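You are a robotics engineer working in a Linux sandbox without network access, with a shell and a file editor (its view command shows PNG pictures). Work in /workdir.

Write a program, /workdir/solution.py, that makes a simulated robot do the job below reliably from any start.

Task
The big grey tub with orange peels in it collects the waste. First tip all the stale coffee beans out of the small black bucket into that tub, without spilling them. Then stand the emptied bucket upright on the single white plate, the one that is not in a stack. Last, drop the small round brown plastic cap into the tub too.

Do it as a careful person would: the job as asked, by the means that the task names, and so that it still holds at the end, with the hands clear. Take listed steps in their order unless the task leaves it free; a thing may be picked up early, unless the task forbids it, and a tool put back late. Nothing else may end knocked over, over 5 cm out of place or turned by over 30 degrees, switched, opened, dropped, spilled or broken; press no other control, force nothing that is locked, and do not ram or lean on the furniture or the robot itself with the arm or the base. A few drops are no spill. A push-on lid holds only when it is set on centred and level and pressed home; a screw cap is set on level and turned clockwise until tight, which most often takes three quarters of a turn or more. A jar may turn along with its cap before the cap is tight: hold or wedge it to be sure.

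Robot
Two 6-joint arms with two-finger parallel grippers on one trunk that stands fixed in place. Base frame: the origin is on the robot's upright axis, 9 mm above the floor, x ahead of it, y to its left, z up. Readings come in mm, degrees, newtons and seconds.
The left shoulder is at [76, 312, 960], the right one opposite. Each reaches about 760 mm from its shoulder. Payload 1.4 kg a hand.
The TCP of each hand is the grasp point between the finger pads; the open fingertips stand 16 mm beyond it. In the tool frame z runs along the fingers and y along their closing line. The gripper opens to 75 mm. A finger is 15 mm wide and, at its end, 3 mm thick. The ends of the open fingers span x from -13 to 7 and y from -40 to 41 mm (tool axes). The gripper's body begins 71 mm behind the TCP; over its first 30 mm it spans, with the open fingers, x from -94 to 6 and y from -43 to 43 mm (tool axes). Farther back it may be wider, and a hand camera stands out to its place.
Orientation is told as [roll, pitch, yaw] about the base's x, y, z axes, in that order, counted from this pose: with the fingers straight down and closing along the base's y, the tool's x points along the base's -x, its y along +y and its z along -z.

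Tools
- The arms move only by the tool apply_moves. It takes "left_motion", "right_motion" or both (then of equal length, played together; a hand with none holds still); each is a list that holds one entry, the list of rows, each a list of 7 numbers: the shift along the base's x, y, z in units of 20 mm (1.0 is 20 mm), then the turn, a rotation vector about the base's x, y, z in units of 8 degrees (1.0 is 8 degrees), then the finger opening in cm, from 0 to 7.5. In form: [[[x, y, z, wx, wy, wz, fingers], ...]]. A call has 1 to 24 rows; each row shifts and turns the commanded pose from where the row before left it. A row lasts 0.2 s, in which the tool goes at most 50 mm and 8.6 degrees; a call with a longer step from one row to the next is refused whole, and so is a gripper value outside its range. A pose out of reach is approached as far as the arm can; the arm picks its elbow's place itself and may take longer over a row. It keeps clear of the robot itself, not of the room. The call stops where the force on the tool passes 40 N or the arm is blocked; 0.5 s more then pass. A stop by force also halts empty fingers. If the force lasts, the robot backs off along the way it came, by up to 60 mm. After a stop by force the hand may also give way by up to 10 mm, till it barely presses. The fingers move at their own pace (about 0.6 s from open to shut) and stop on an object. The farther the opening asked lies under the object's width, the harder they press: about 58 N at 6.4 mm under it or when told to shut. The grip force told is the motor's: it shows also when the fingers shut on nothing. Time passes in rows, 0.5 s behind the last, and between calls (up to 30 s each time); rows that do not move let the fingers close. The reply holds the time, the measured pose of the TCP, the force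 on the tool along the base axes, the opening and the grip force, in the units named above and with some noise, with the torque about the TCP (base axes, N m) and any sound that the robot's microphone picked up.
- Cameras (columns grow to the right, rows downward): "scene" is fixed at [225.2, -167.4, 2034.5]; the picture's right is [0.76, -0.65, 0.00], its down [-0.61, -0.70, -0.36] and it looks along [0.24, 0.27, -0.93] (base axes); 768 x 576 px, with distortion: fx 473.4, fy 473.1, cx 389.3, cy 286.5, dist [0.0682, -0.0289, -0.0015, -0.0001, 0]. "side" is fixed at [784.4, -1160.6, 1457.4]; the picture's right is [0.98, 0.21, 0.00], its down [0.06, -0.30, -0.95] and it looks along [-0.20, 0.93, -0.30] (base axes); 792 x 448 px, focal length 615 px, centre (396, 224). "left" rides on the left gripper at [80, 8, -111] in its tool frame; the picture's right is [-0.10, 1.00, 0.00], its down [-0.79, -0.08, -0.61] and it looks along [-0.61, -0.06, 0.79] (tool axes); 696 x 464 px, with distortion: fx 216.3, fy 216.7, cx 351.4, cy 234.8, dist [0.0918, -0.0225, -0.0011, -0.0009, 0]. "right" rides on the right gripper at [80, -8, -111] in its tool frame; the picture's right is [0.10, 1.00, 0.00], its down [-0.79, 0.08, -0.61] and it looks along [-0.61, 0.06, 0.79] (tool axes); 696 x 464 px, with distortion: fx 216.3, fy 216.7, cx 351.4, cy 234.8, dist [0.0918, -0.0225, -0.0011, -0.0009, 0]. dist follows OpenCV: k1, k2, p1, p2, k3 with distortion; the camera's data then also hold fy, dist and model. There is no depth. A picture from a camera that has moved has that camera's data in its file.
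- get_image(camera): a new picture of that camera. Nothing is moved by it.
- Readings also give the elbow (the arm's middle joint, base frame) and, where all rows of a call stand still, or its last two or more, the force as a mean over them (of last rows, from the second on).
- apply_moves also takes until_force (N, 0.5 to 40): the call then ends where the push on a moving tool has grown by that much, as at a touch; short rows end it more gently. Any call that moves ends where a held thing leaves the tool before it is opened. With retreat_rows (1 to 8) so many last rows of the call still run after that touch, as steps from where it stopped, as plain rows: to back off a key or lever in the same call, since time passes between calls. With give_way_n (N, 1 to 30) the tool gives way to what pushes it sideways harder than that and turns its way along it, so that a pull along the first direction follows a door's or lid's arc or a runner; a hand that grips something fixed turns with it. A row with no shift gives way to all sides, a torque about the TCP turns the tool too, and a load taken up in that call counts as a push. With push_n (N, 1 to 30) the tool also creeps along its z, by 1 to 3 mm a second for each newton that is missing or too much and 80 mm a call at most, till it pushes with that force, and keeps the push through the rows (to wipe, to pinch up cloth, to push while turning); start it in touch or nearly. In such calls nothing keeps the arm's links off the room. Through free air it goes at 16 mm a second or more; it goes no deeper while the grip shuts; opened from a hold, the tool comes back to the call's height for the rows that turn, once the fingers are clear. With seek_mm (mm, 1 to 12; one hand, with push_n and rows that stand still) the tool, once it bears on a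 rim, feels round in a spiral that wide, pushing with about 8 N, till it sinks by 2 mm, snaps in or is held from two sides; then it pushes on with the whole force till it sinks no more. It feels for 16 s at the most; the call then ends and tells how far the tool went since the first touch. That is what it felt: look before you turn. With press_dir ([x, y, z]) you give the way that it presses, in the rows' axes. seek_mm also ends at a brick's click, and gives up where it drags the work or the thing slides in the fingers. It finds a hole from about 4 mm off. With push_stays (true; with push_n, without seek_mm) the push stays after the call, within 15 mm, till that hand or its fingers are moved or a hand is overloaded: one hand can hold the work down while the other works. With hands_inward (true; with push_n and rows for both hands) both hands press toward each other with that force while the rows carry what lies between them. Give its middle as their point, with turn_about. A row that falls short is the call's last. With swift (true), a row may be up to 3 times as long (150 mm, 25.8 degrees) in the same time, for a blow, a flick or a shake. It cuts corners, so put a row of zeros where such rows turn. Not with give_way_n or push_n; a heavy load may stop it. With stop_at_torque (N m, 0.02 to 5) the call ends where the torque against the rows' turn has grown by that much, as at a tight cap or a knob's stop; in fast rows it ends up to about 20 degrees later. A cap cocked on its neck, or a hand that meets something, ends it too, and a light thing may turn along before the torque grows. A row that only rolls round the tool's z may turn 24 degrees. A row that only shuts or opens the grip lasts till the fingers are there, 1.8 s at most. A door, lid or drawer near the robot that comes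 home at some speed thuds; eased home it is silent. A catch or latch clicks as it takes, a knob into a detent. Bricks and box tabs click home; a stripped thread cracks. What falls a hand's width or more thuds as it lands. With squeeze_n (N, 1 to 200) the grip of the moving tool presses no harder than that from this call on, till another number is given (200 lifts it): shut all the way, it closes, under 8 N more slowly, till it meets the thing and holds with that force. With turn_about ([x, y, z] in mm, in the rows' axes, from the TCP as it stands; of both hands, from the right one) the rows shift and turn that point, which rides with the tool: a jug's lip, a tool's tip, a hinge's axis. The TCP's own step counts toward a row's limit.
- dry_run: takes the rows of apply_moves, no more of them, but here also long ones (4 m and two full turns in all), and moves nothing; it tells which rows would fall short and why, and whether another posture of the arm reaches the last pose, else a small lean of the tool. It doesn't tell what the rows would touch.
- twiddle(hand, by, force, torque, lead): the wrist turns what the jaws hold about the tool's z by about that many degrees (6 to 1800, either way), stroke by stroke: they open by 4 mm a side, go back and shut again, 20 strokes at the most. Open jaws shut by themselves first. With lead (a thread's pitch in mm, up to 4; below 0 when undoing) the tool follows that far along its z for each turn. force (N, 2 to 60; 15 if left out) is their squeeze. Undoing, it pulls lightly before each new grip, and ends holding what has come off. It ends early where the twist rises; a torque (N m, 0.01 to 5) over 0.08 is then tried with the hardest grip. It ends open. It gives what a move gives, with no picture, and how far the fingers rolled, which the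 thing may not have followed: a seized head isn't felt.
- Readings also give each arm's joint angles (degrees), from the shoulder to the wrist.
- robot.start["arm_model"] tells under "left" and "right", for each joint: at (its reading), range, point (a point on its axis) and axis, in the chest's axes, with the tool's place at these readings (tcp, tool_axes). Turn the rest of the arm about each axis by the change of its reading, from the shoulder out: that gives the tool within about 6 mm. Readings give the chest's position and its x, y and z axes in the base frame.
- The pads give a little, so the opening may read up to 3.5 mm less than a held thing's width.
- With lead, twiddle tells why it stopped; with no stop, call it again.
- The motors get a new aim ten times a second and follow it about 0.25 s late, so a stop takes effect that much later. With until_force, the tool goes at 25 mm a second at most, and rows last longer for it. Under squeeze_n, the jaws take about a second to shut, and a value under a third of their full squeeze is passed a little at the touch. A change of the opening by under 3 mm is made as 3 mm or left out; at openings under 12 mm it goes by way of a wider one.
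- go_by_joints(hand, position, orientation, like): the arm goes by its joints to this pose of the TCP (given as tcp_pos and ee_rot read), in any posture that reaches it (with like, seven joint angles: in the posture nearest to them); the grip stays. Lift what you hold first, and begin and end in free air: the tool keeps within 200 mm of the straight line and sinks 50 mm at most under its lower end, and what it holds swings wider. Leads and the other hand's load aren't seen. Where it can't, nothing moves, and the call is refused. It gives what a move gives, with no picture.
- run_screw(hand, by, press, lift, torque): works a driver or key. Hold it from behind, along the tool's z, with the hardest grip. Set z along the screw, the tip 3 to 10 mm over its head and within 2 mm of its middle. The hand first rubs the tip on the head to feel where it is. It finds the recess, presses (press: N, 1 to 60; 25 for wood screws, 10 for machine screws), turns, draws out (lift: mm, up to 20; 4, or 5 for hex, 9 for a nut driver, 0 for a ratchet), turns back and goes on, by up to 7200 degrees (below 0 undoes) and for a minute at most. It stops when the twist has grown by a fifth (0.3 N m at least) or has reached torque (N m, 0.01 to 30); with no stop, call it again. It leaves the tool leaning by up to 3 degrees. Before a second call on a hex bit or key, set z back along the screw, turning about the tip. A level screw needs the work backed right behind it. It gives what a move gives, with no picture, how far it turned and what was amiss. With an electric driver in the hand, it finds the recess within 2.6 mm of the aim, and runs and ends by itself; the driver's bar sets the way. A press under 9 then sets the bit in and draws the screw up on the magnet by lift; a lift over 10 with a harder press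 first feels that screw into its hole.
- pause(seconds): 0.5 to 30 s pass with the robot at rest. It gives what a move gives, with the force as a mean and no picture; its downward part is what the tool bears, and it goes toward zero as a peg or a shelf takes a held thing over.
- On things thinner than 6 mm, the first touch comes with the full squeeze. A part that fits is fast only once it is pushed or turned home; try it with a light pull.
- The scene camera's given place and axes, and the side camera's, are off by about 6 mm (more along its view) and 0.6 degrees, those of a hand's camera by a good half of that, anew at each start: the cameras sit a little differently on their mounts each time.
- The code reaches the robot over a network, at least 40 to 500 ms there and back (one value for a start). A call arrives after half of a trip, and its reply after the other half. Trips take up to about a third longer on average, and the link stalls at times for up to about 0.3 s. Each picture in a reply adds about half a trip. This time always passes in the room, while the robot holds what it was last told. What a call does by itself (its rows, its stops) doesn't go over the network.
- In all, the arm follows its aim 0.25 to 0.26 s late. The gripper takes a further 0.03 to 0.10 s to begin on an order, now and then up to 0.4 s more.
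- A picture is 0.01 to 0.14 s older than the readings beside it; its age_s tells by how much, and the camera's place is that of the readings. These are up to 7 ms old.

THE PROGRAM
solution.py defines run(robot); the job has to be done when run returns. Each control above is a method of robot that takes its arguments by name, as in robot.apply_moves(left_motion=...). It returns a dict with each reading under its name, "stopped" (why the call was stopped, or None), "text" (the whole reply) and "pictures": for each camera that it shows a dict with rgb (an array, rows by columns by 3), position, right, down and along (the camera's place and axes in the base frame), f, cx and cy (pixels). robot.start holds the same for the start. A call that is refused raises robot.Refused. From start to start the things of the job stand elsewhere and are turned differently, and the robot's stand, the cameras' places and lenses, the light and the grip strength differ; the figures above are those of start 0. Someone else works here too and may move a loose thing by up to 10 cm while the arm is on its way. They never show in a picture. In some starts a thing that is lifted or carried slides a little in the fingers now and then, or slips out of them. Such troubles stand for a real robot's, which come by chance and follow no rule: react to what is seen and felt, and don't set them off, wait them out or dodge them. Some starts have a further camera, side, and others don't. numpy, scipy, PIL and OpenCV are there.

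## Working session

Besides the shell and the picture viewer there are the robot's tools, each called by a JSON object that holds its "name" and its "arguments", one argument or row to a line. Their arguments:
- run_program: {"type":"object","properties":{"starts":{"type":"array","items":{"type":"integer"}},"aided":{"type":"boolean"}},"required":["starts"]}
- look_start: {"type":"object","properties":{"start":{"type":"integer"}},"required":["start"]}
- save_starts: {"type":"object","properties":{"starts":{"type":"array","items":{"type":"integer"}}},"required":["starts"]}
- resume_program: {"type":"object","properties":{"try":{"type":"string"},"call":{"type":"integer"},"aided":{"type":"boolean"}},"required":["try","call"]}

Start 0 reads:
time: 0.0
left_tcp_pos: [238.4, 460.8, 1033.8]
left_ee_rot: [-0.1, -0.4, 0.3]
left_wrist_force: [0.1, -0.3, -0.7]
left_ft_torque: [0.0, 0.02, 0.0]
left_gripper_width: 75.0
left_grip_force: 0.2
left_joint angles: [-36.2, 1.4, 0.0, 90.8, 87.5, 89.6, -35.9]
left_elbow: [81.0, 316.1, 1224.1]
right_tcp_pos: [302.8, -302.3, 884.0]
right_ee_rot: [-0.2, 0.6, -0.1]
right_wrist_force: [-0.2, -0.1, -0.9]
right_ft_torque: [-0.01, -0.01, 0.0]
right_gripper_width: 75.0
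right_grip_force: 0.0
right_joint angles: [-0.3, 8.0, 0.0, 118.5, 54.1, 90.2, -0.3]
right_elbow: [117.1, -300.1, 1221.0]
chest position: [0.1, -0.1, 960.1]
chest axes: [[1.0, 0.0, 0.0], [0.0, 1.0, 0.0], [0.0, 0.0, 1.0]]
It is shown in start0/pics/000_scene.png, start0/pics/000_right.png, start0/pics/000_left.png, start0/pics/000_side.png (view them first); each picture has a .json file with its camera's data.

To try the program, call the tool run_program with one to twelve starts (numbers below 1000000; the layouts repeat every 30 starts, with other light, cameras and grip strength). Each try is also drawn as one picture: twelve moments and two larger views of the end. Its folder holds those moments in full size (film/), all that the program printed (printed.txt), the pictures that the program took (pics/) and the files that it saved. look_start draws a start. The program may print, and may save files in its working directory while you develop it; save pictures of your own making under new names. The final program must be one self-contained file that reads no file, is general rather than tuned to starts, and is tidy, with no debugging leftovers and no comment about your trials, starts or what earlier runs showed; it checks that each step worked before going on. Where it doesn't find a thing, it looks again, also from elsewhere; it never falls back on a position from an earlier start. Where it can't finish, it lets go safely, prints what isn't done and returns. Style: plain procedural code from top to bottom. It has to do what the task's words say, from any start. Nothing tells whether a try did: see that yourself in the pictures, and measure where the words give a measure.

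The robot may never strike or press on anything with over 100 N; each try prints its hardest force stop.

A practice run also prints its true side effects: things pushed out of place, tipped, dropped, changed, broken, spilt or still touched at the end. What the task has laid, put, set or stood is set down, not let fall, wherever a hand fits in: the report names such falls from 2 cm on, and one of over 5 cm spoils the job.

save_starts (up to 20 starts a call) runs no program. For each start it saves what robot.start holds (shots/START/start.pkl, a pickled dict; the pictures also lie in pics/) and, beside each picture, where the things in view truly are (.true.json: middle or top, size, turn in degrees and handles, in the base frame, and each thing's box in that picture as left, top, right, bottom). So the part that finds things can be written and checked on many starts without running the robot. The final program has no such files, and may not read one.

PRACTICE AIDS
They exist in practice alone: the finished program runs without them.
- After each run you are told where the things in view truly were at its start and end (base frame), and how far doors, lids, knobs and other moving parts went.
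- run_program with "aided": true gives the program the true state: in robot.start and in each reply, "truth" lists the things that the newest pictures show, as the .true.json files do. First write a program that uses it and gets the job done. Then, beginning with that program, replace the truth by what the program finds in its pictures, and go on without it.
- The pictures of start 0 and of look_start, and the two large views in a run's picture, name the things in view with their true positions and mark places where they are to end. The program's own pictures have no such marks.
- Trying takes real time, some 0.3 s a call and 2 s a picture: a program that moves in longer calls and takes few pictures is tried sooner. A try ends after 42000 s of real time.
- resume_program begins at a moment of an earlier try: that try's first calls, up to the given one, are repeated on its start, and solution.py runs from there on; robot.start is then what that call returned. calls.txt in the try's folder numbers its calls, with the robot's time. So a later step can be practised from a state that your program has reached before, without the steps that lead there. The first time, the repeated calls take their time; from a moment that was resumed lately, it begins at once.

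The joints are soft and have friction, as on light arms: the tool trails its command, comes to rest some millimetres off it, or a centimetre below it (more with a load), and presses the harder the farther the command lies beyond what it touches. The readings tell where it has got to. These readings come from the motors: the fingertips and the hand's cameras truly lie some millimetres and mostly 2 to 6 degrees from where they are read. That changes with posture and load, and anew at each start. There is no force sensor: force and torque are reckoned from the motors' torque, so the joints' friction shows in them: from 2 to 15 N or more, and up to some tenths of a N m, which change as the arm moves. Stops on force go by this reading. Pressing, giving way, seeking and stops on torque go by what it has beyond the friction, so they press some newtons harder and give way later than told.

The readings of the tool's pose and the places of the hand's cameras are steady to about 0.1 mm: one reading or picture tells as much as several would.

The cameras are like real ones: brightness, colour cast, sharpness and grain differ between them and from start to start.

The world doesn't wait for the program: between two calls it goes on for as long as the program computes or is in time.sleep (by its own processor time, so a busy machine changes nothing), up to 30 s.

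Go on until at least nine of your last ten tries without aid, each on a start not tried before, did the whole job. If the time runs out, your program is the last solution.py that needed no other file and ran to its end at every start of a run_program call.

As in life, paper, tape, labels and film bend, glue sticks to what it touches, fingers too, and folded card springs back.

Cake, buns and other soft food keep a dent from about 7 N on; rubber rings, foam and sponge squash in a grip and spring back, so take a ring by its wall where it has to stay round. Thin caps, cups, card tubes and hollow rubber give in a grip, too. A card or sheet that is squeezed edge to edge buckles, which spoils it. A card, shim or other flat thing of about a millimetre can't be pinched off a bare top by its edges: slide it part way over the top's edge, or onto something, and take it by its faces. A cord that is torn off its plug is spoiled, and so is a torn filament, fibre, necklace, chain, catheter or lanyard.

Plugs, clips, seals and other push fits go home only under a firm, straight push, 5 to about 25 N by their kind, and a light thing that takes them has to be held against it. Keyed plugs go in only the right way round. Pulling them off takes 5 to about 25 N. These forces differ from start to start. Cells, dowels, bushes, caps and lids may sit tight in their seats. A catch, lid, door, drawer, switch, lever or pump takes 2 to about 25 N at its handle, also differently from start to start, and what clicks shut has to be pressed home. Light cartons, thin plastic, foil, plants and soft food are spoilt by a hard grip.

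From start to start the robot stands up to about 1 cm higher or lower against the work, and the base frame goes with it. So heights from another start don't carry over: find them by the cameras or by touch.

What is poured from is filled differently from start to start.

```bash
cd /workdir; ls -laR . | head -50; cat start0/pics/*.json; nproc; python3 -c "import cv2, numpy, scipy; print(cv2.__version__, numpy.__version__, scipy.__version__)"; pip list 2>/dev/null
```

```text
.:
total 16
drwxr-xr-x  4 agent agent 4096 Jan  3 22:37 .
drwxr-xr-x 22 root  root  4096 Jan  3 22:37 ..
drwxr-xr-x  2 agent agent 4096 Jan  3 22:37 pics
drwxr-xr-x  3 agent agent 4096 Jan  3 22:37 start0

./pics:
total 8
drwxr-xr-x 2 agent agent 4096 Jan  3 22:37 .
drwxr-xr-x 4 agent agent 4096 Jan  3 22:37 ..

./start0:
total 12
drwxr-xr-x 3 agent agent 4096 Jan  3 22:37 .
drwxr-xr-x 4 agent agent 4096 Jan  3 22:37 ..
drwxr-xr-x 2 agent agent 4096 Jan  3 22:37 pics

./start0/pics:
total 1900
drwxr-xr-x 2 agent agent   4096 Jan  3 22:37 .
drwxr-xr-x 3 agent agent   4096 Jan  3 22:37 ..
-rw-r--r-- 1 agent agent    276 Jan  1  1970 000_left.json
-rw-r--r-- 1 agent agent 465167 Jan  1  1970 000_left.png
-rw-r--r-- 1 agent agent    277 Jan  1  1970 000_right.json
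-rw-r--r-- 1 agent agent 358244 Jan  1  1970 000_right.png
-rw-r--r-- 1 agent agent    277 Jan  1  1970 000_scene.json
-rw-r--r-- 1 agent agent 627066 Jan  1  1970 000_scene.png
-rw-r--r-- 1 agent agent    196 Jan  1  1970 000_side.json
-rw-r--r-- 1 agent agent 462703 Jan  1  1970 000_side.png
{"position": [157.0, 468.6, 1145.0], "right": [0.0909, 0.9958, -0.0022], "down": [0.783, -0.0701, 0.618], "along": [0.6153, -0.0578, -0.7861], "f": 216.3, "cx": 351.4, "cy": 234.8, "fy": 216.7, "dist": [0.0918, -0.0225, -0.0011, -0.0009, 0], "model": "radial", "age_s": 0.038}{"position": [223.9, -309.2, 995.6], "right": [-0.0977, 0.9952, -0.0037], "down": [0.7939, 0.0802, 0.6028], "along": [0.6001, 0.0559, -0.7979], "f": 216.3, "cx": 351.4, "cy": 234.8, "fy": 216.7, "dist": [0.0918, -0.0225, -0.0011, -0.0009, 0], "model": "radial", "age_s": 0.021}{"position": [225.2, -167.4, 2034.5], "right": [0.7562, -0.6543, 0.0], "down": [-0.6096, -0.7046, -0.3633], "along": [0.2377, 0.2747, -0.9317], "f": 473.4, "cx": 389.3, "cy": 286.5, "fy": 473.1, "dist": [0.0682, -0.0289, -0.0015, -0.0001, 0], "model": "radial", "age_s": 0.022}{"position": [784.4, -1160.6, 1457.4], "right": [0.9773, 0.2119, 0.0], "down": [0.0641, -0.2958, -0.9531], "along": [-0.202, 0.9314, -0.3027], "f": 615.4, "cx": 396.0, "cy": 224.0, "age_s": 0.023}2
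4.12.0 2.3.5 1.16.1
```

View /workdir/start0/pics/000_scene.png

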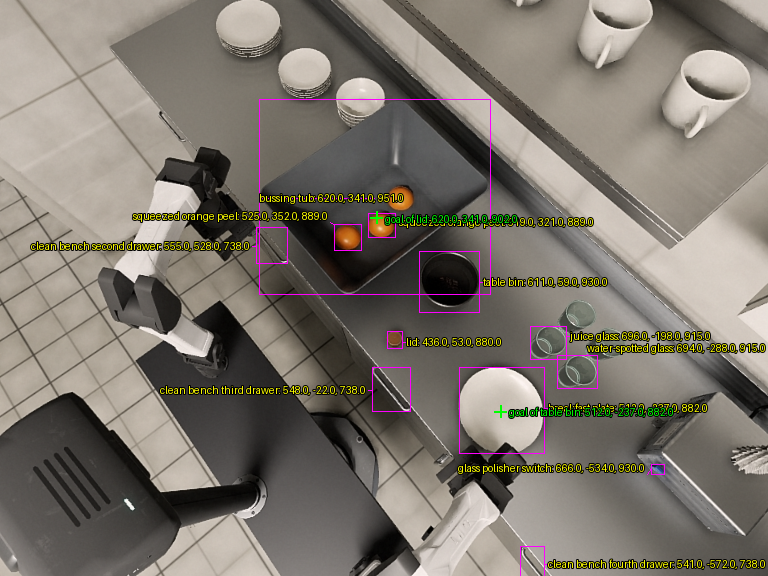

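View /workdir/start0/pics/000_right.png

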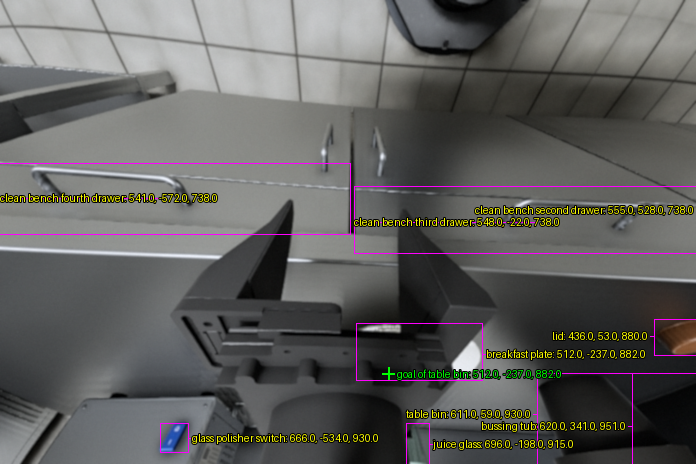

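View /workdir/start0/pics/000_left.png

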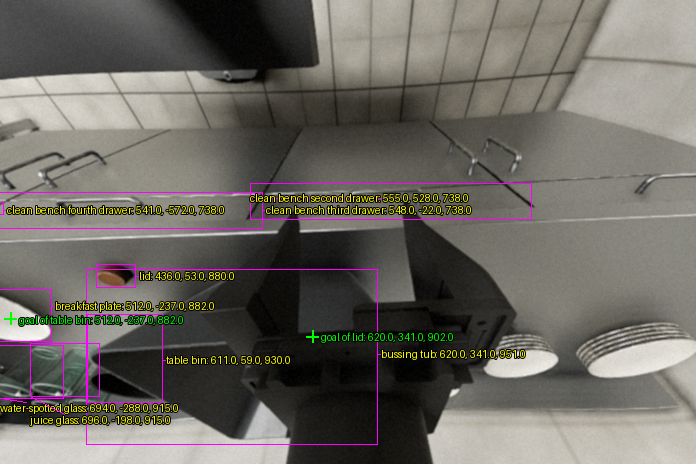

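View /workdir/start0/pics/000_side.png

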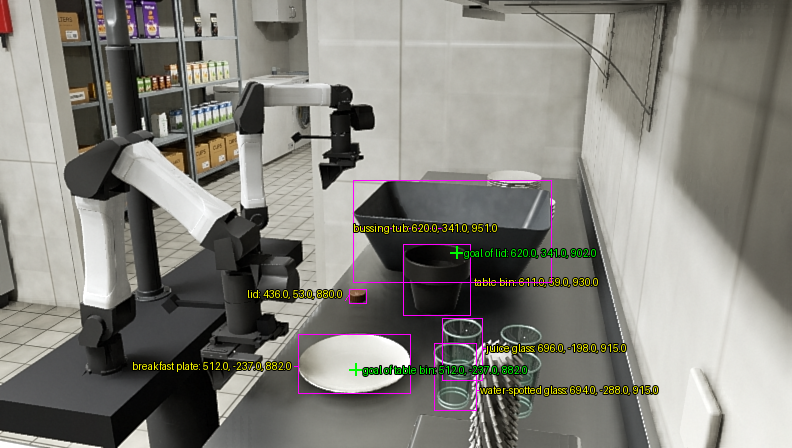

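{"name": "save_starts", "arguments": {
  "starts": [0,1,2,3,4,5,6,7,8,9,10,11,12,13,14,15,16,17,18,19]
}}

```text
shots/0: start.pkl, pics/000_scene.true.json, pics/000_right.true.json, pics/000_left.true.json, pics/000_side.true.json
shots/1: start.pkl, pics/000_scene.true.json, pics/000_right.true.json, pics/000_left.true.json, pics/000_side.true.json
shots/2: start.pkl, pics/000_scene.true.json, pics/000_right.true.json, pics/000_left.true.json, pics/000_side.true.json
shots/3: start.pkl, pics/000_scene.true.json, pics/000_right.true.json, pics/000_left.true.json, pics/000_side.true.json
shots/4: start.pkl, pics/000_scene.true.json, pics/000_right.true.json, pics/000_left.true.json, pics/000_side.true.json
shots/5: start.pkl, pics/000_scene.true.json, pics/000_right.true.json, pics/000_left.true.json, pics/000_side.true.json
shots/6: start.pkl, pics/000_scene.true.json, pics/000_right.true.json, pics/000_left.true.json, pics/000_side.true.json
shots/7: start.pkl, pics/000_scene.true.json, pics/000_right.true.json, pics/000_left.true.json, pics/000_side.true.json
shots/8: start.pkl, pics/000_scene.true.json, pics/000_right.true.json, pics/000_left.true.json, pics/000_side.true.json
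shots/9: start.pkl, pics/000_scene.true.json, pics/000_right.true.json, pics/000_left.true.json, pics/000_side.true.json
shots/10: start.pkl, pics/000_scene.true.json, pics/000_right.true.json, pics/000_left.true.json, pics/000_side.true.json
shots/11: start.pkl, pics/000_scene.true.json, pics/000_right.true.json, pics/000_left.true.json, pics/000_side.true.json
shots/12: start.pkl, pics/000_scene.true.json, pics/000_right.true.json, pics/000_left.true.json, pics/000_side.true.json
shots/13: start.pkl, pics/000_scene.true.json, pics/000_right.true.json, pics/000_left.true.json, pics/000_side.true.json
shots/14: start.pkl, pics/000_scene.true.json, pics/000_right.true.json, pics/000_left.true.json, pics/000_side.true.json
shots/15: start.pkl, pics/000_scene.true.json, pics/000_right.true.json, pics/000_left.true.json, pics/000_side.true.json
shots/16: start.pkl, pics/000_scene.true.json, pics/000_right.true.json, pics/000_left.true.json, pics/000_side.true.json
shots/17: start.pkl, pics/000_scene.true.json, pics/000_right.true.json, pics/000_left.true.json, pics/000_side.true.json
shots/18: start.pkl, pics/000_scene.true.json, pics/000_right.true.json, pics/000_left.true.json, pics/000_side.true.json
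shots/19: start.pkl, pics/000_scene.true.json, pics/000_right.true.json, pics/000_left.true.json, pics/000_side.true.json
```

{"name": "save_starts", "arguments": {
  "starts": [20,21,22,23,24,25,26,27,28,29,30,31,32,33,34,35,36,37,38,39]
}}

```text
shots/20: start.pkl, pics/000_scene.true.json, pics/000_right.true.json, pics/000_left.true.json, pics/000_side.true.json
shots/21: start.pkl, pics/000_scene.true.json, pics/000_right.true.json, pics/000_left.true.json, pics/000_side.true.json
shots/22: start.pkl, pics/000_scene.true.json, pics/000_right.true.json, pics/000_left.true.json, pics/000_side.true.json
shots/23: start.pkl, pics/000_scene.true.json, pics/000_right.true.json, pics/000_left.true.json, pics/000_side.true.json
shots/24: start.pkl, pics/000_scene.true.json, pics/000_right.true.json, pics/000_left.true.json, pics/000_side.true.json
shots/25: start.pkl, pics/000_scene.true.json, pics/000_right.true.json, pics/000_left.true.json, pics/000_side.true.json
shots/26: start.pkl, pics/000_scene.true.json, pics/000_right.true.json, pics/000_left.true.json, pics/000_side.true.json
shots/27: start.pkl, pics/000_scene.true.json, pics/000_right.true.json, pics/000_left.true.json, pics/000_side.true.json
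shots/28: start.pkl, pics/000_scene.true.json, pics/000_right.true.json, pics/000_left.true.json, pics/000_side.true.json
shots/29: start.pkl, pics/000_scene.true.json, pics/000_right.true.json, pics/000_left.true.json, pics/000_side.true.json
shots/30: start.pkl, pics/000_scene.true.json, pics/000_right.true.json, pics/000_left.true.json, pics/000_side.true.json
shots/31: start.pkl, pics/000_scene.true.json, pics/000_right.true.json, pics/000_left.true.json, pics/000_side.true.json
shots/32: start.pkl, pics/000_scene.true.json, pics/000_right.true.json, pics/000_left.true.json, pics/000_side.true.json
shots/33: start.pkl, pics/000_scene.true.json, pics/000_right.true.json, pics/000_left.true.json, pics/000_side.true.json
shots/34: start.pkl, pics/000_scene.true.json, pics/000_right.true.json, pics/000_left.true.json, pics/000_side.true.json
shots/35: start.pkl, pics/000_scene.true.json, pics/000_right.true.json, pics/000_left.true.json, pics/000_side.true.json
shots/36: start.pkl, pics/000_scene.true.json, pics/000_right.true.json, pics/000_left.true.json, pics/000_side.true.json
shots/37: start.pkl, pics/000_scene.true.json, pics/000_right.true.json, pics/000_left.true.json, pics/000_side.true.json
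shots/38: start.pkl, pics/000_scene.true.json, pics/000_right.true.json, pics/000_left.true.json, pics/000_side.true.json
shots/39: start.pkl, pics/000_scene.true.json, pics/000_right.true.json, pics/000_left.true.json, pics/000_side.true.json
```

```bash
cd /workdir; cat > tab.py <<'E'
import pickle,json,glob,numpy as np
for s in range(40):
    d=pickle.load(open(f'shots/{s}/start.pkl','rb'))
    T={}
    for f in glob.glob(f'shots/{s}/pics/*.true.json'):
        for t in json.load(open(f))['things']:
            T[(t['name'],tuple(t['centre']))]=t
    print('==',s,list(d['pictures']),d['left_tcp_pos'],d['right_tcp_pos'],d['pictures']['scene']['position'],d['pictures']['scene']['along'],d['pictures']['scene']['f'])
    for (n,c),t in sorted(T.items()):
        if n in('table bin','bussing tub','breakfast plate','lid') or (s<30 and 'drawer' not in n and 'peel' not in n and 'switch' not in n): print('   ',n,c,t.get('size'),t.get('yaw'),t.get('foot_top_z'))
E
python3 tab.py
```

```text
== 0 ['scene', 'right', 'left', 'side'] [238.4, 460.8, 1033.8] [302.8, -302.3, 884.0] [ 225.2 -167.4 2034.5] [ 0.2377  0.2747 -0.9317] 473.4
    breakfast plate (512.0, -237.0, 882.0) [196.0, 186.0, 23.0] 86.0 [871.0, 894.0]
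    bussing tub (620.0, 341.0, 951.0) [460.0, 360.0, 160.0] 179.0 [871.0, 1031.0]
    juice glass (696.0, -198.0, 915.0) [66.0, 67.0, 88.0] 89.0 [871.0, 959.0]
    lid (436.0, 53.0, 880.0) [39.0, 39.0, 18.0] 89.0 [871.0, 889.0]
    table bin (611.0, 59.0, 930.0) [142.0, 142.0, 118.0] 104.0 [871.0, 989.0]
    water-spotted glass (694.0, -288.0, 915.0) [66.0, 67.0, 88.0] 89.0 [871.0, 959.0]
== 1 ['scene', 'right', 'left', 'side'] [238.3, 460.9, 1034.2] [395.7, -298.1, 884.7] [ 600.3  -46.4 2108.7] [-0.1251  0.1475 -0.9811] 597.6
    breakfast plate (552.0, -134.0, 893.0) [196.0, 186.0, 23.0] -74.0 [881.0, 904.0]
    bussing tub (572.0, 358.0, 961.0) [460.0, 360.0, 160.0] -174.0 [881.0, 1041.0]
    juice glass (764.0, -166.0, 925.0) [66.0, 67.0, 88.0] 93.0 [881.0, 969.0]
    lid (491.0, 71.0, 890.0) [39.0, 39.0, 18.0] 93.0 [881.0, 899.0]
    table bin (640.0, 78.0, 940.0) [142.0, 142.0, 118.0] 93.0 [881.0, 999.0]
    water-spotted glass (768.0, -256.0, 925.0) [66.0, 67.0, 88.0] 93.0 [881.0, 969.0]
== 2 ['scene', 'right', 'left', 'side'] [302.5, 302.5, 889.4] [306.3, -302.5, 884.4] [ 426.1 -165.9 2078.4] [ 0.1204  0.1897 -0.9744] 554.8
    breakfast plate (474.0, -354.0, 882.0) [196.0, 186.0, 23.0] 172.0 [871.0, 894.0]
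    bussing tub (692.0, 204.0, 951.0) [460.0, 360.0, 160.0] 176.0 [871.0, 1031.0]
    juice glass (687.0, -256.0, 915.0) [66.0, 67.0, 88.0] 86.0 [871.0, 959.0]
    lid (490.0, -71.0, 880.0) [39.0, 39.0, 18.0] 86.0 [871.0, 889.0]
    table bin (620.0, -84.0, 930.0) [142.0, 142.0, 118.0] -86.0 [871.0, 989.0]
    water-spotted glass (680.0, -346.0, 915.0) [66.0, 67.0, 88.0] 86.0 [871.0, 959.0]
== 3 ['scene', 'right', 'left', 'side'] [238.4, 461.6, 1034.2] [305.9, -299.3, 884.1] [ 189.3  -57.5 2080. ] [ 0.3281  0.2121 -0.9205] 623.1
    breakfast plate (601.0, -175.0, 894.0) [196.0, 186.0, 23.0] -176.0 [882.0, 905.0]
    bussing tub (631.0, 360.0, 962.0) [460.0, 360.0, 160.0] -176.0 [882.0, 1042.0]
    lid (471.0, 59.0, 891.0) [39.0, 39.0, 18.0] 94.0 [882.0, 900.0]
    table bin (660.0, 77.0, 941.0) [142.0, 142.0, 118.0] -166.0 [882.0, 1000.0]
== 4 ['scene', 'right', 'left', 'side'] [305.6, 300.0, 1033.1] [236.2, -462.7, 1034.3] [ 485.2  136.4 2110.5] [-0.0701 -0.1268 -0.9894] 534.7
    breakfast plate (420.0, -295.0, 887.0) [196.0, 186.0, 23.0] 150.0 [875.0, 898.0]
    bussing tub (641.0, 238.0, 955.0) [460.0, 360.0, 160.0] 173.0 [875.0, 1035.0]
    lid (427.0, -28.0, 884.0) [39.0, 39.0, 18.0] 83.0 [875.0, 893.0]
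    table bin (551.0, -53.0, 934.0) [142.0, 142.0, 118.0] 87.0 [875.0, 993.0]
    water-spotted glass (644.0, -425.0, 919.0) [66.0, 67.0, 88.0] 83.0 [875.0, 963.0]
== 5 ['scene', 'right', 'left', 'side'] [301.6, 245.7, 884.7] [305.8, -302.7, 883.9] [ 575.2  472.4 2131.6] [-0.1097 -0.2839 -0.9526] 561.2
    breakfast plate (506.0, -291.0, 882.0) [196.0, 186.0, 23.0] 36.0 [870.0, 894.0]
    bussing tub (594.0, 390.0, 950.0) [460.0, 360.0, 160.0] -71.0 [870.0, 1030.0]
    lid (457.0, 32.0, 879.0) [39.0, 39.0, 18.0] 94.0 [870.0, 888.0]
    table bin (590.0, -9.0, 929.0) [142.0, 142.0, 118.0] -89.0 [870.0, 988.0]
== 6 ['scene', 'right', 'left', 'side'] [237.6, 464.9, 1030.8] [305.7, -301.2, 883.9] [ 171.    -8.  2039.4] [ 0.3449  0.1146 -0.9316] 594.4
    breakfast plate (515.0, -233.0, 891.0) [196.0, 186.0, 23.0] 132.0 [879.0, 902.0]
    bussing tub (638.0, 321.0, 959.0) [460.0, 360.0, 160.0] -179.0 [879.0, 1039.0]
    juice glass (731.0, -217.0, 923.0) [66.0, 67.0, 88.0] 91.0 [879.0, 967.0]
    lid (464.0, 27.0, 888.0) [39.0, 39.0, 18.0] 91.0 [879.0, 897.0]
    table bin (626.0, 18.0, 938.0) [142.0, 142.0, 118.0] 23.0 [879.0, 997.0]
    water-spotted glass (733.0, -307.0, 923.0) [66.0, 67.0, 88.0] 91.0 [879.0, 967.0]
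== 7 ['scene', 'right', 'left', 'side'] [237.7, 460.7, 1034.2] [306.5, -300.4, 884.0] [ 549.1 -120.  2112. ] [-0.1183  0.1143 -0.9864] 583.5
    breakfast plate (475.0, -289.0, 900.0) [196.0, 186.0, 23.0] -64.0 [888.0, 912.0]
    bussing tub (563.0, 247.0, 968.0) [460.0, 360.0, 160.0] -178.0 [888.0, 1048.0]
    juice glass (689.0, -147.0, 933.0) [66.0, 67.0, 88.0] 93.0 [888.0, 977.0]
    lid (421.0, -39.0, 897.0) [39.0, 39.0, 18.0] 93.0 [888.0, 906.0]
    table bin (608.0, -31.0, 947.0) [142.0, 142.0, 118.0] -177.0 [888.0, 1006.0]
    water-spotted glass (693.0, -236.0, 933.0) [66.0, 67.0, 88.0] 93.0 [888.0, 977.0]
== 8 ['scene', 'right', 'left', 'side'] [298.0, 245.7, 884.4] [306.0, -300.2, 884.3] [ 625.1 -335.5 2074.1] [-0.1079  0.282  -0.9533] 483.0
    breakfast plate (576.0, -358.0, 883.0) [196.0, 186.0, 23.0] 81.0 [871.0, 895.0]
    bussing tub (679.0, 252.0, 951.0) [460.0, 360.0, 160.0] 177.0 [871.0, 1031.0]
    juice glass (750.0, -246.0, 916.0) [66.0, 67.0, 88.0] 89.0 [871.0, 960.0]
    lid (490.0, -103.0, 880.0) [39.0, 39.0, 18.0] 89.0 [871.0, 889.0]
    table bin (616.0, -82.0, 930.0) [142.0, 142.0, 118.0] 100.0 [871.0, 989.0]
    water-spotted glass (749.0, -336.0, 916.0) [66.0, 67.0, 88.0] 89.0 [871.0, 960.0]
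== 9 ['scene', 'right', 'left', 'side'] [292.1, 377.8, 885.1] [307.5, -300.3, 884.4] [ 394.  -265.  2062.9] [ 0.1409  0.2979 -0.9441] 538.7
    breakfast plate (487.0, -302.0, 888.0) [196.0, 186.0, 23.0] 93.0 [876.0, 900.0]
    bussing tub (663.0, 236.0, 956.0) [460.0, 360.0, 160.0] 166.0 [876.0, 1036.0]
    juice glass (682.0, -306.0, 921.0) [66.0, 67.0, 88.0] 83.0 [876.0, 965.0]
    lid (447.0, -55.0, 885.0) [39.0, 39.0, 18.0] 83.0 [876.0, 894.0]
    table bin (555.0, -61.0, 935.0) [142.0, 142.0, 118.0] -97.0 [876.0, 994.0]
    water-spotted glass (671.0, -396.0, 921.0) [66.0, 67.0, 88.0] 83.0 [876.0, 965.0]
== 10 ['scene', 'right', 'left', 'side'] [237.3, 463.7, 1034.7] [306.2, -302.3, 884.1] [ 547.5 -148.  2107.8] [-0.0749  0.1685 -0.9828] 516.3
    breakfast plate (458.0, -309.0, 891.0) [196.0, 186.0, 23.0] 19.0 [879.0, 903.0]
    bussing tub (524.0, 274.0, 959.0) [460.0, 360.0, 160.0] -177.0 [879.0, 1039.0]
    juice glass (707.0, -229.0, 924.0) [66.0, 67.0, 88.0] 91.0 [879.0, 968.0]
    lid (439.0, -6.0, 888.0) [39.0, 39.0, 18.0] 91.0 [879.0, 897.0]
    table bin (589.0, -2.0, 938.0) [142.0, 142.0, 118.0] 91.0 [879.0, 997.0]
    water-spotted glass (709.0, -319.0, 924.0) [66.0, 67.0, 88.0] 91.0 [879.0, 968.0]
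== 11 ['scene', 'right', 'left', 'side'] [236.6, 462.9, 1034.7] [305.4, -300.1, 884.0] [ 447.4  -11.7 2141.7] [ 0.0181  0.0804 -0.9966] 556.3
    breakfast plate (491.0, -308.0, 882.0) [196.0, 186.0, 23.0] -15.0 [870.0, 894.0]
    bussing tub (611.0, 300.0, 950.0) [460.0, 360.0, 160.0] 14.0 [870.0, 1030.0]
    juice glass (674.0, -175.0, 915.0) [66.0, 67.0, 88.0] 89.0 [870.0, 959.0]
    lid (414.0, -43.0, 879.0) [39.0, 39.0, 18.0] 89.0 [870.0, 888.0]
    table bin (570.0, -25.0, 929.0) [142.0, 142.0, 118.0] -96.0 [870.0, 988.0]
    water-spotted glass (672.0, -265.0, 915.0) [66.0, 67.0, 88.0] 89.0 [870.0, 959.0]
== 12 ['scene', 'right', 'left', 'side'] [235.9, 462.9, 1034.2] [306.6, -301.1, 884.3] [ 425.9 -129.6 2113.5] [ 0.0276  0.1809 -0.9831] 556.5
    breakfast plate (534.0, -290.0, 900.0) [196.0, 186.0, 23.0] -90.0 [888.0, 912.0]
    bussing tub (617.0, 271.0, 968.0) [460.0, 360.0, 160.0] -175.0 [888.0, 1048.0]
    juice glass (742.0, -240.0, 933.0) [66.0, 67.0, 88.0] 95.0 [888.0, 977.0]
    lid (461.0, -33.0, 897.0) [39.0, 39.0, 18.0] 95.0 [888.0, 906.0]
    table bin (600.0, -60.0, 947.0) [142.0, 142.0, 118.0] 122.0 [888.0, 1006.0]
    water-spotted glass (750.0, -329.0, 933.0) [66.0, 67.0, 88.0] 95.0 [888.0, 977.0]
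== 13 ['scene', 'right', 'left', 'side'] [244.7, 468.6, 1033.9] [307.6, -302.1, 884.4] [ 238.4   98.5 2067.8] [ 0.2608 -0.0225 -0.9651] 748.2
    breakfast plate (551.0, -226.0, 883.0) [196.0, 186.0, 23.0] -16.0 [872.0, 895.0]
    bussing tub (644.0, 324.0, 952.0) [460.0, 360.0, 160.0] -178.0 [872.0, 1032.0]
    juice glass (743.0, -194.0, 916.0) [66.0, 67.0, 88.0] 92.0 [872.0, 960.0]
    lid (473.0, 28.0, 881.0) [39.0, 39.0, 18.0] 92.0 [872.0, 890.0]
    table bin (586.0, 31.0, 931.0) [142.0, 142.0, 118.0] 98.0 [872.0, 990.0]
    water-spotted glass (746.0, -284.0, 916.0) [66.0, 67.0, 88.0] 92.0 [872.0, 960.0]
== 14 ['scene', 'right', 'left', 'side'] [236.5, 462.9, 1034.4] [296.9, -244.9, 884.2] [ 311.9 -164.5 2102.2] [ 0.1371  0.2637 -0.9548] 608.1
    breakfast plate (472.0, -255.0, 899.0) [196.0, 186.0, 23.0] -105.0 [887.0, 910.0]
    bussing tub (555.0, 283.0, 967.0) [460.0, 360.0, 160.0] -86.0 [887.0, 1047.0]
    juice glass (671.0, -214.0, 931.0) [66.0, 67.0, 88.0] 90.0 [887.0, 976.0]
    lid (378.0, -43.0, 896.0) [39.0, 39.0, 18.0] 90.0 [887.0, 905.0]
    table bin (528.0, -44.0, 946.0) [142.0, 142.0, 118.0] 90.0 [887.0, 1005.0]
    water-spotted glass (671.0, -304.0, 931.0) [66.0, 67.0, 88.0] 90.0 [887.0, 976.0]
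== 15 ['scene', 'right', 'left', 'side'] [236.9, 463.0, 1034.4] [304.9, -302.6, 883.8] [ 297.5  -52.7 2109.8] [ 0.2081  0.1179 -0.971 ] 549.6
    breakfast plate (543.0, -300.0, 893.0) [196.0, 186.0, 23.0] -60.0 [882.0, 905.0]
    bussing tub (659.0, 306.0, 962.0) [460.0, 360.0, 160.0] 178.0 [882.0, 1042.0]
    juice glass (723.0, -230.0, 926.0) [66.0, 67.0, 88.0] 88.0 [882.0, 970.0]
    lid (469.0, 22.0, 891.0) [39.0, 39.0, 18.0] 88.0 [882.0, 900.0]
    table bin (619.0, -35.0, 941.0) [142.0, 142.0, 118.0] -179.0 [882.0, 1000.0]
    water-spotted glass (720.0, -320.0, 926.0) [66.0, 67.0, 88.0] 88.0 [882.0, 970.0]
== 16 ['scene', 'right', 'left', 'side'] [238.7, 462.4, 1034.2] [236.6, -462.9, 1034.5] [ 241.9 -262.5 2087.6] [ 0.1874  0.279  -0.9418] 543.3
    breakfast plate (441.0, -285.0, 897.0) [196.0, 186.0, 23.0] 93.0 [885.0, 908.0]
    bussing tub (549.0, 238.0, 965.0) [460.0, 360.0, 160.0] 1.0 [885.0, 1045.0]
    juice glass (633.0, -279.0, 929.0) [66.0, 67.0, 88.0] 85.0 [885.0, 973.0]
    lid (388.0, -58.0, 894.0) [39.0, 39.0, 18.0] 85.0 [885.0, 903.0]
    table bin (543.0, -68.0, 944.0) [142.0, 142.0, 118.0] 93.0 [885.0, 1003.0]
    water-spotted glass (625.0, -369.0, 929.0) [66.0, 67.0, 88.0] 85.0 [885.0, 973.0]
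== 17 ['scene', 'right', 'left', 'side'] [236.7, 462.4, 1034.4] [306.8, -299.1, 884.2] [ 524.9  -95.5 2114.7] [-0.0352  0.136  -0.9901] 545.6
    breakfast plate (511.0, -241.0, 890.0) [196.0, 186.0, 23.0] -141.0 [878.0, 902.0]
    bussing tub (666.0, 335.0, 958.0) [460.0, 360.0, 160.0] 177.0 [878.0, 1038.0]
    juice glass (725.0, -187.0, 922.0) [66.0, 67.0, 88.0] 87.0 [878.0, 967.0]
    lid (473.0, 54.0, 887.0) [39.0, 39.0, 18.0] 87.0 [878.0, 896.0]
    table bin (609.0, 48.0, 937.0) [142.0, 142.0, 118.0] 80.0 [878.0, 996.0]
    water-spotted glass (721.0, -277.0, 922.0) [66.0, 67.0, 88.0] 87.0 [878.0, 967.0]
== 18 ['scene', 'right', 'left', 'side'] [237.0, 463.2, 1034.4] [307.8, -298.1, 884.6] [ 329.3 -147.7 2130.6] [ 0.1505  0.2159 -0.9648] 602.2
    breakfast plate (480.0, -327.0, 884.0) [196.0, 186.0, 23.0] -145.0 [872.0, 895.0]
    bussing tub (644.0, 237.0, 952.0) [460.0, 360.0, 160.0] -175.0 [872.0, 1032.0]
    juice glass (711.0, -256.0, 916.0) [66.0, 67.0, 88.0] 85.0 [872.0, 961.0]
    lid (502.0, -69.0, 881.0) [39.0, 39.0, 18.0] 85.0 [872.0, 890.0]
    table bin (634.0, -93.0, 931.0) [142.0, 142.0, 118.0] 12.0 [872.0, 990.0]
    water-spotted glass (704.0, -346.0, 916.0) [66.0, 67.0, 88.0] 85.0 [872.0, 961.0]
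== 19 ['scene', 'right', 'left', 'side'] [236.6, 462.5, 1034.5] [306.4, -301.9, 884.0] [ 706.3  211.8 2122.5] [-0.2609 -0.1827 -0.9479] 744.6
    breakfast plate (517.0, -298.0, 901.0) [196.0, 186.0, 23.0] -108.0 [889.0, 912.0]
    bussing tub (638.0, 248.0, 969.0) [460.0, 360.0, 160.0] 169.0 [889.0, 1049.0]
    juice glass (721.0, -245.0, 933.0) [66.0, 67.0, 88.0] 86.0 [889.0, 978.0]
    lid (509.0, -60.0, 898.0) [39.0, 39.0, 18.0] 86.0 [889.0, 907.0]
    table bin (659.0, -71.0, 948.0) [142.0, 142.0, 118.0] 86.0 [889.0, 1007.0]
    water-spotted glass (714.0, -334.0, 933.0) [66.0, 67.0, 88.0] 86.0 [889.0, 978.0]
== 20 ['scene', 'right', 'left', 'side'] [292.8, 375.4, 884.5] [305.9, -300.5, 884.2] [ 635.8   37.4 2118.6] [-0.1709 -0.029  -0.9849] 762.0
    breakfast plate (511.0, -294.0, 889.0) [196.0, 186.0, 23.0] -68.0 [878.0, 901.0]
    bussing tub (661.0, 227.0, 958.0) [460.0, 360.0, 160.0] 174.0 [878.0, 1038.0]
    juice glass (687.0, -293.0, 922.0) [66.0, 67.0, 88.0] 84.0 [878.0, 966.0]
    lid (450.0, -42.0, 887.0) [39.0, 39.0, 18.0] 84.0 [878.0, 896.0]
    table bin (634.0, -47.0, 937.0) [142.0, 142.0, 118.0] 78.0 [878.0, 996.0]
    water-spotted glass (677.0, -382.0, 922.0) [66.0, 67.0, 88.0] 84.0 [878.0, 966.0]
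== 21 ['scene', 'right', 'left', 'side'] [235.4, 458.7, 1034.3] [306.1, -299.6, 884.4] [ 663.   307.6 2081.8] [-0.245  -0.2316 -0.9415] 654.2
    breakfast plate (479.0, -221.0, 894.0) [196.0, 186.0, 23.0] -124.0 [882.0, 905.0]
    bussing tub (611.0, 339.0, 962.0) [460.0, 360.0, 160.0] 178.0 [882.0, 1042.0]
    juice glass (679.0, -228.0, 926.0) [66.0, 67.0, 88.0] 88.0 [882.0, 970.0]
    lid (423.0, 55.0, 891.0) [39.0, 39.0, 18.0] 88.0 [882.0, 900.0]
    table bin (611.0, 71.0, 941.0) [142.0, 142.0, 118.0] -90.0 [882.0, 1000.0]
    water-spotted glass (676.0, -318.0, 926.0) [66.0, 67.0, 88.0] 88.0 [882.0, 970.0]
== 22 ['scene', 'right', 'left', 'side'] [306.1, 300.7, 886.8] [398.4, -302.5, 885.9] [ 448.   -77.7 2082.7] [ 0.1401  0.1283 -0.9818] 498.7
    breakfast plate (556.0, -211.0, 898.0) [196.0, 186.0, 23.0] 64.0 [886.0, 909.0]
    bussing tub (754.0, 254.0, 966.0) [460.0, 360.0, 160.0] 173.0 [886.0, 1046.0]
    juice glass (773.0, -299.0, 930.0) [66.0, 67.0, 88.0] 83.0 [886.0, 975.0]
    lid (542.0, -13.0, 895.0) [39.0, 39.0, 18.0] 83.0 [886.0, 904.0]
    table bin (665.0, -13.0, 945.0) [142.0, 142.0, 118.0] 173.0 [886.0, 1004.0]
    water-spotted glass (763.0, -389.0, 930.0) [66.0, 67.0, 88.0] 83.0 [886.0, 975.0]
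== 23 ['scene', 'right', 'left', 'side'] [237.1, 463.0, 1034.3] [306.3, -298.4, 884.1] [ 421.7  424.2 2155. ] [ 0.0407 -0.1921 -0.9805] 582.6
    breakfast plate (504.0, -145.0, 894.0) [196.0, 186.0, 23.0] -54.0 [882.0, 906.0]
    bussing tub (608.0, 445.0, 962.0) [460.0, 360.0, 160.0] -175.0 [882.0, 1042.0]
    lid (455.0, 140.0, 891.0) [39.0, 39.0, 18.0] 95.0 [882.0, 900.0]
    table bin (605.0, 153.0, 941.0) [142.0, 142.0, 118.0] 95.0 [882.0, 1000.0]
== 24 ['scene', 'right', 'left', 'side'] [314.5, 300.6, 1033.3] [236.8, -463.2, 1034.5] [ 312.5  -29.8 2173.8] [ 0.1414  0.1109 -0.9837] 537.0
    breakfast plate (467.0, -215.0, 901.0) [196.0, 186.0, 23.0] -134.0 [889.0, 913.0]
    bussing tub (622.0, 345.0, 969.0) [460.0, 360.0, 160.0] -2.0 [889.0, 1049.0]
    lid (473.0, 53.0, 898.0) [39.0, 39.0, 18.0] 84.0 [889.0, 907.0]
    table bin (608.0, 29.0, 948.0) [142.0, 142.0, 118.0] 60.0 [889.0, 1007.0]
== 25 ['scene', 'right', 'left', 'side'] [237.4, 461.8, 1034.1] [306.1, -297.5, 884.2] [ 492.8  175.9 2135.2] [ 0.0331 -0.0925 -0.9952] 633.8
    breakfast plate (498.0, -260.0, 884.0) [196.0, 186.0, 23.0] 61.0 [872.0, 896.0]
    bussing tub (584.0, 342.0, 952.0) [460.0, 360.0, 160.0] -170.0 [872.0, 1032.0]
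    lid (505.0, 22.0, 881.0) [39.0, 39.0, 18.0] 91.0 [872.0, 890.0]
    table bin (663.0, 12.0, 931.0) [142.0, 142.0, 118.0] -86.0 [872.0, 990.0]
    water-spotted glass (740.0, -233.0, 917.0) [66.0, 67.0, 88.0] 91.0 [872.0, 961.0]
== 26 ['scene', 'right', 'left', 'side'] [237.2, 462.8, 1034.5] [306.6, -302.4, 884.3] [ 347.9  139.  2092.1] [ 0.187  -0.0953 -0.9777] 762.0
    breakfast plate (441.0, -240.0, 889.0) [196.0, 186.0, 23.0] 89.0 [877.0, 900.0]
    bussing tub (662.0, 249.0, 957.0) [460.0, 360.0, 160.0] -179.0 [877.0, 1037.0]
    juice glass (714.0, -210.0, 921.0) [66.0, 67.0, 88.0] 91.0 [877.0, 965.0]
    lid (486.0, -43.0, 886.0) [39.0, 39.0, 18.0] 91.0 [877.0, 895.0]
    table bin (593.0, -22.0, 936.0) [142.0, 142.0, 118.0] -1.0 [877.0, 995.0]
    water-spotted glass (715.0, -300.0, 921.0) [66.0, 67.0, 88.0] 91.0 [877.0, 965.0]
== 27 ['scene', 'right', 'left', 'side'] [238.3, 461.8, 1034.1] [297.9, -246.5, 884.1] [ 101.2 -130.7 2089.5] [ 0.3393  0.1327 -0.9313] 610.3
    breakfast plate (465.0, -394.0, 884.0) [196.0, 186.0, 23.0] 18.0 [873.0, 896.0]
    bussing tub (582.0, 256.0, 953.0) [460.0, 360.0, 160.0] 0.0 [873.0, 1033.0]
    juice glass (661.0, -246.0, 917.0) [66.0, 67.0, 88.0] 85.0 [873.0, 961.0]
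    lid (411.0, -101.0, 882.0) [39.0, 39.0, 18.0] 85.0 [873.0, 891.0]
    table bin (529.0, -106.0, 932.0) [142.0, 142.0, 118.0] -97.0 [873.0, 991.0]
    water-spotted glass (653.0, -336.0, 917.0) [66.0, 67.0, 88.0] 85.0 [873.0, 961.0]
== 28 ['scene', 'right', 'left', 'side'] [306.0, 300.4, 1033.3] [238.0, -460.0, 1033.8] [ 279.9  209.3 2131.9] [ 0.1239 -0.123  -0.9847] 632.4
    breakfast plate (437.0, -303.0, 887.0) [196.0, 186.0, 23.0] 77.0 [875.0, 899.0]
    bussing tub (626.0, 344.0, 955.0) [460.0, 360.0, 160.0] -10.0 [875.0, 1035.0]
    lid (428.0, 37.0, 884.0) [39.0, 39.0, 18.0] 83.0 [875.0, 893.0]
    table bin (585.0, -36.0, 934.0) [142.0, 142.0, 118.0] -77.0 [875.0, 993.0]
== 29 ['scene', 'right', 'left', 'side'] [306.7, 300.1, 886.3] [398.8, -299.6, 885.4] [ 488.8 -266.5 2092.4] [ 0.0893  0.3652 -0.9266] 473.4
    breakfast plate (599.0, -235.0, 900.0) [196.0, 186.0, 23.0] 42.0 [888.0, 912.0]
    bussing tub (752.0, 393.0, 968.0) [460.0, 360.0, 160.0] 177.0 [888.0, 1048.0]
    juice glass (801.0, -108.0, 932.0) [66.0, 67.0, 88.0] 83.0 [888.0, 977.0]
    lid (506.0, 96.0, 897.0) [39.0, 39.0, 18.0] 83.0 [888.0, 906.0]
    table bin (694.0, 87.0, 947.0) [142.0, 142.0, 118.0] 86.0 [888.0, 1006.0]
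    water-spotted glass (790.0, -198.0, 932.0) [66.0, 67.0, 88.0] 83.0 [888.0, 977.0]
== 30 ['scene', 'right', 'left', 'side'] [237.8, 461.2, 1034.0] [304.8, -298.9, 884.1] [ 222.2  202.6 2076.2] [ 0.2318 -0.1261 -0.9646] 660.6
    breakfast plate (512.0, -237.0, 899.0) [196.0, 186.0, 23.0] 86.0 [887.0, 911.0]
    bussing tub (620.0, 341.0, 967.0) [460.0, 360.0, 160.0] 179.0 [887.0, 1047.0]
    lid (436.0, 53.0, 896.0) [39.0, 39.0, 18.0] 89.0 [887.0, 905.0]
    table bin (611.0, 59.0, 946.0) [142.0, 142.0, 118.0] 104.0 [887.0, 1005.0]
== 31 ['scene', 'right', 'left', 'side'] [236.6, 462.7, 1034.4] [393.8, -302.8, 884.8] [ 534.   463.2 2070.7] [-0.0129 -0.2859 -0.9582] 599.5
    breakfast plate (552.0, -134.0, 894.0) [196.0, 186.0, 23.0] -74.0 [882.0, 905.0]
    bussing tub (572.0, 358.0, 962.0) [460.0, 360.0, 160.0] -174.0 [882.0, 1042.0]
    lid (491.0, 71.0, 891.0) [39.0, 39.0, 18.0] 93.0 [882.0, 900.0]
    table bin (640.0, 78.0, 941.0) [142.0, 142.0, 118.0] 93.0 [882.0, 1000.0]
== 32 ['scene', 'right', 'left', 'side'] [302.7, 302.1, 889.2] [305.7, -300.6, 884.3] [ 345.1  -43.5 2078.9] [ 0.2057  0.0354 -0.978 ] 671.0
    breakfast plate (474.0, -354.0, 888.0) [196.0, 186.0, 23.0] 172.0 [876.0, 900.0]
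    bussing tub (692.0, 204.0, 956.0) [460.0, 360.0, 160.0] 176.0 [876.0, 1036.0]
    lid (490.0, -71.0, 885.0) [39.0, 39.0, 18.0] 86.0 [876.0, 894.0]
    table bin (620.0, -84.0, 935.0) [142.0, 142.0, 118.0] -86.0 [876.0, 994.0]
== 33 ['scene', 'right', 'left', 'side'] [236.6, 463.3, 1034.6] [397.7, -300.4, 885.5] [ 245.1   86.5 2071.1] [ 0.2669  0.0558 -0.9621] 687.5
    breakfast plate (601.0, -175.0, 885.0) [196.0, 186.0, 23.0] -176.0 [873.0, 897.0]
    bussing tub (631.0, 360.0, 953.0) [460.0, 360.0, 160.0] -176.0 [873.0, 1033.0]
    lid (471.0, 59.0, 882.0) [39.0, 39.0, 18.0] 94.0 [873.0, 891.0]
    table bin (660.0, 77.0, 932.0) [142.0, 142.0, 118.0] -166.0 [873.0, 991.0]
== 34 ['scene', 'right', 'left', 'side'] [305.7, 300.2, 1033.0] [236.3, -462.7, 1034.4] [ 592.8  -26.  2125.1] [-0.1582  0.0458 -0.9863] 762.0
    breakfast plate (420.0, -295.0, 889.0) [196.0, 186.0, 23.0] 150.0 [878.0, 901.0]
    bussing tub (641.0, 238.0, 958.0) [460.0, 360.0, 160.0] 173.0 [878.0, 1038.0]
    lid (427.0, -28.0, 887.0) [39.0, 39.0, 18.0] 83.0 [878.0, 896.0]
    table bin (551.0, -53.0, 937.0) [142.0, 142.0, 118.0] 87.0 [878.0, 996.0]
== 35 ['scene', 'right', 'left', 'side'] [301.6, 245.9, 884.7] [305.7, -302.6, 883.9] [ 148.9  187.3 2128.4] [ 0.3179 -0.0402 -0.9473] 674.5
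    breakfast plate (506.0, -291.0, 888.0) [196.0, 186.0, 23.0] 36.0 [876.0, 899.0]
    bussing tub (594.0, 390.0, 956.0) [460.0, 360.0, 160.0] -71.0 [876.0, 1036.0]
    lid (457.0, 32.0, 885.0) [39.0, 39.0, 18.0] 94.0 [876.0, 894.0]
    table bin (590.0, -9.0, 935.0) [142.0, 142.0, 118.0] -89.0 [876.0, 994.0]
== 36 ['scene', 'right', 'left', 'side'] [236.6, 463.1, 1034.6] [306.1, -299.2, 884.1] [ 261.   -54.4 2071.8] [ 0.2319  0.1533 -0.9606] 512.9
    breakfast plate (515.0, -233.0, 899.0) [196.0, 186.0, 23.0] 132.0 [888.0, 911.0]
    bussing tub (638.0, 321.0, 968.0) [460.0, 360.0, 160.0] -179.0 [888.0, 1048.0]
    lid (464.0, 27.0, 897.0) [39.0, 39.0, 18.0] 91.0 [888.0, 906.0]
    table bin (626.0, 18.0, 947.0) [142.0, 142.0, 118.0] 23.0 [888.0, 1006.0]
== 37 ['scene', 'right', 'left', 'side'] [237.1, 461.9, 1034.4] [306.6, -297.5, 884.3] [ 208.6 -110.8 2073.7] [ 0.2684  0.1899 -0.9444] 664.2
    breakfast plate (475.0, -289.0, 895.0) [196.0, 186.0, 23.0] -64.0 [884.0, 907.0]
    bussing tub (563.0, 247.0, 964.0) [460.0, 360.0, 160.0] -178.0 [884.0, 1044.0]
    lid (421.0, -39.0, 893.0) [39.0, 39.0, 18.0] 93.0 [884.0, 902.0]
    table bin (608.0, -31.0, 943.0) [142.0, 142.0, 118.0] -177.0 [884.0, 1002.0]
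== 38 ['scene', 'right', 'left', 'side'] [298.6, 244.5, 884.3] [305.9, -302.2, 883.9] [ 475.9 -301.7 2083. ] [ 0.0746  0.3013 -0.9506] 506.3
    breakfast plate (576.0, -358.0, 885.0) [196.0, 186.0, 23.0] 81.0 [873.0, 897.0]
    bussing tub (679.0, 252.0, 953.0) [460.0, 360.0, 160.0] 177.0 [873.0, 1033.0]
    lid (490.0, -103.0, 882.0) [39.0, 39.0, 18.0] 89.0 [873.0, 891.0]
    table bin (616.0, -82.0, 932.0) [142.0, 142.0, 118.0] 100.0 [873.0, 991.0]
== 39 ['scene', 'right', 'left', 'side'] [291.2, 378.0, 885.4] [307.2, -300.6, 885.1] [ 308.3 -244.1 2043.1] [ 0.2297  0.3047 -0.9243] 566.0
    breakfast plate (487.0, -302.0, 883.0) [196.0, 186.0, 23.0] 93.0 [871.0, 894.0]
    bussing tub (663.0, 236.0, 951.0) [460.0, 360.0, 160.0] 166.0 [871.0, 1031.0]
    lid (447.0, -55.0, 880.0) [39.0, 39.0, 18.0] 83.0 [871.0, 889.0]
    table bin (555.0, -61.0, 930.0) [142.0, 142.0, 118.0] -97.0 [871.0, 989.0]
```

```bash
cd /workdir; mkdir -p v; cat > mont.py <<'E'
import pickle,cv2,numpy as np
for k in range(5):
    ims=[]
    for s in range(k*6,k*6+6):
        d=pickle.load(open(f'shots/{s}/start.pkl','rb'))
        im=d['pictures']['scene']['rgb'][:,:,::-1].copy()
        print(s,im.shape,d['pictures']['left']['rgb'].shape,d['pictures']['left']['f'],d['pictures']['side']['position'])
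        im=cv2.resize(im,(640,480),interpolation=cv2.INTER_AREA)
        cv2.putText(im,str(s),(5,25),0,1,(0,0,255),2)
        ims.append(im)
    cv2.imwrite(f'v/m{k}.jpg',np.vstack([np.hstack(ims[:3]),np.hstack(ims[3:])]))
E
python3 mont.py
```

```text
0 (576, 768, 3) (464, 696, 3) 216.3 [  784.4 -1160.6  1457.4]
1 (576, 768, 3) (464, 696, 3) 216.3 [  486.3 -1103.8  1624.1]
2 (576, 768, 3) (464, 696, 3) 216.3 [ 537.  -967.1 1315.2]
3 (576, 768, 3) (464, 696, 3) 216.3 [ 659.5 -814.6 1497.8]
4 (576, 768, 3) (464, 696, 3) 216.3 [ 500.8 -979.8 1356.5]
5 (576, 768, 3) (464, 696, 3) 216.3 [ 365.6 -867.1 1465. ]
6 (576, 768, 3) (464, 696, 3) 216.3 [ 629.5 -868.7 1363.1]
7 (576, 768, 3) (464, 696, 3) 216.3 [ 574.9 -869.  1500.4]
8 (576, 768, 3) (464, 696, 3) 216.3 [  582.3 -1240.6  1658.2]
9 (576, 768, 3) (464, 696, 3) 216.3 [-610.2 1205.3 1583.2]
10 (576, 768, 3) (464, 696, 3) 216.3 [ 433.4 -885.8 1496.4]
11 (576, 768, 3) (464, 696, 3) 216.3 [  646.4 -1242.7  1478.7]
12 (576, 768, 3) (464, 696, 3) 216.3 [ 504.5 -844.2 1555.1]
13 (576, 768, 3) (464, 696, 3) 216.3 [ 379.2 -821.9 1465.9]
14 (576, 768, 3) (464, 696, 3) 216.3 [-1003.6 -1495.6  1806.5]
15 (576, 768, 3) (464, 696, 3) 216.3 [  472.1 -1201.1  1679.3]
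16 (576, 768, 3) (464, 696, 3) 216.3 [ 478.3 -971.4 1376. ]
17 (576, 768, 3) (464, 696, 3) 216.3 [  473.5 -1211.5  1467.7]
18 (576, 768, 3) (464, 696, 3) 216.3 [  380.8 -1668.3  1701.7]
19 (576, 768, 3) (464, 696, 3) 216.3 [ 461.5 -938.9 1397.9]
20 (576, 768, 3) (464, 696, 3) 216.3 [ 539.8 -925.2 1451.2]
21 (576, 768, 3) (464, 696, 3) 216.3 [ 531.3 -843.3 1415.2]
22 (576, 768, 3) (464, 696, 3) 216.3 [ 522.2 -849.8 1422.9]
23 (576, 768, 3) (464, 696, 3) 216.3 [ 388.3 -829.4 1373.4]
24 (576, 768, 3) (464, 696, 3) 216.3 [ 509.5 -958.4 1457. ]
25 (576, 768, 3) (464, 696, 3) 216.3 [  847.7 -1176.9  1488.2]
26 (576, 768, 3) (464, 696, 3) 216.3 [ 698.9 -870.6 1312.9]
27 (576, 768, 3) (464, 696, 3) 216.3 [  386.3 -1326.7  1565.6]
28 (576, 768, 3) (464, 696, 3) 216.3 [-474.7  908.7 1526.5]
29 (576, 768, 3) (464, 696, 3) 216.3 [ 558.6 -839.7 1495.7]
```

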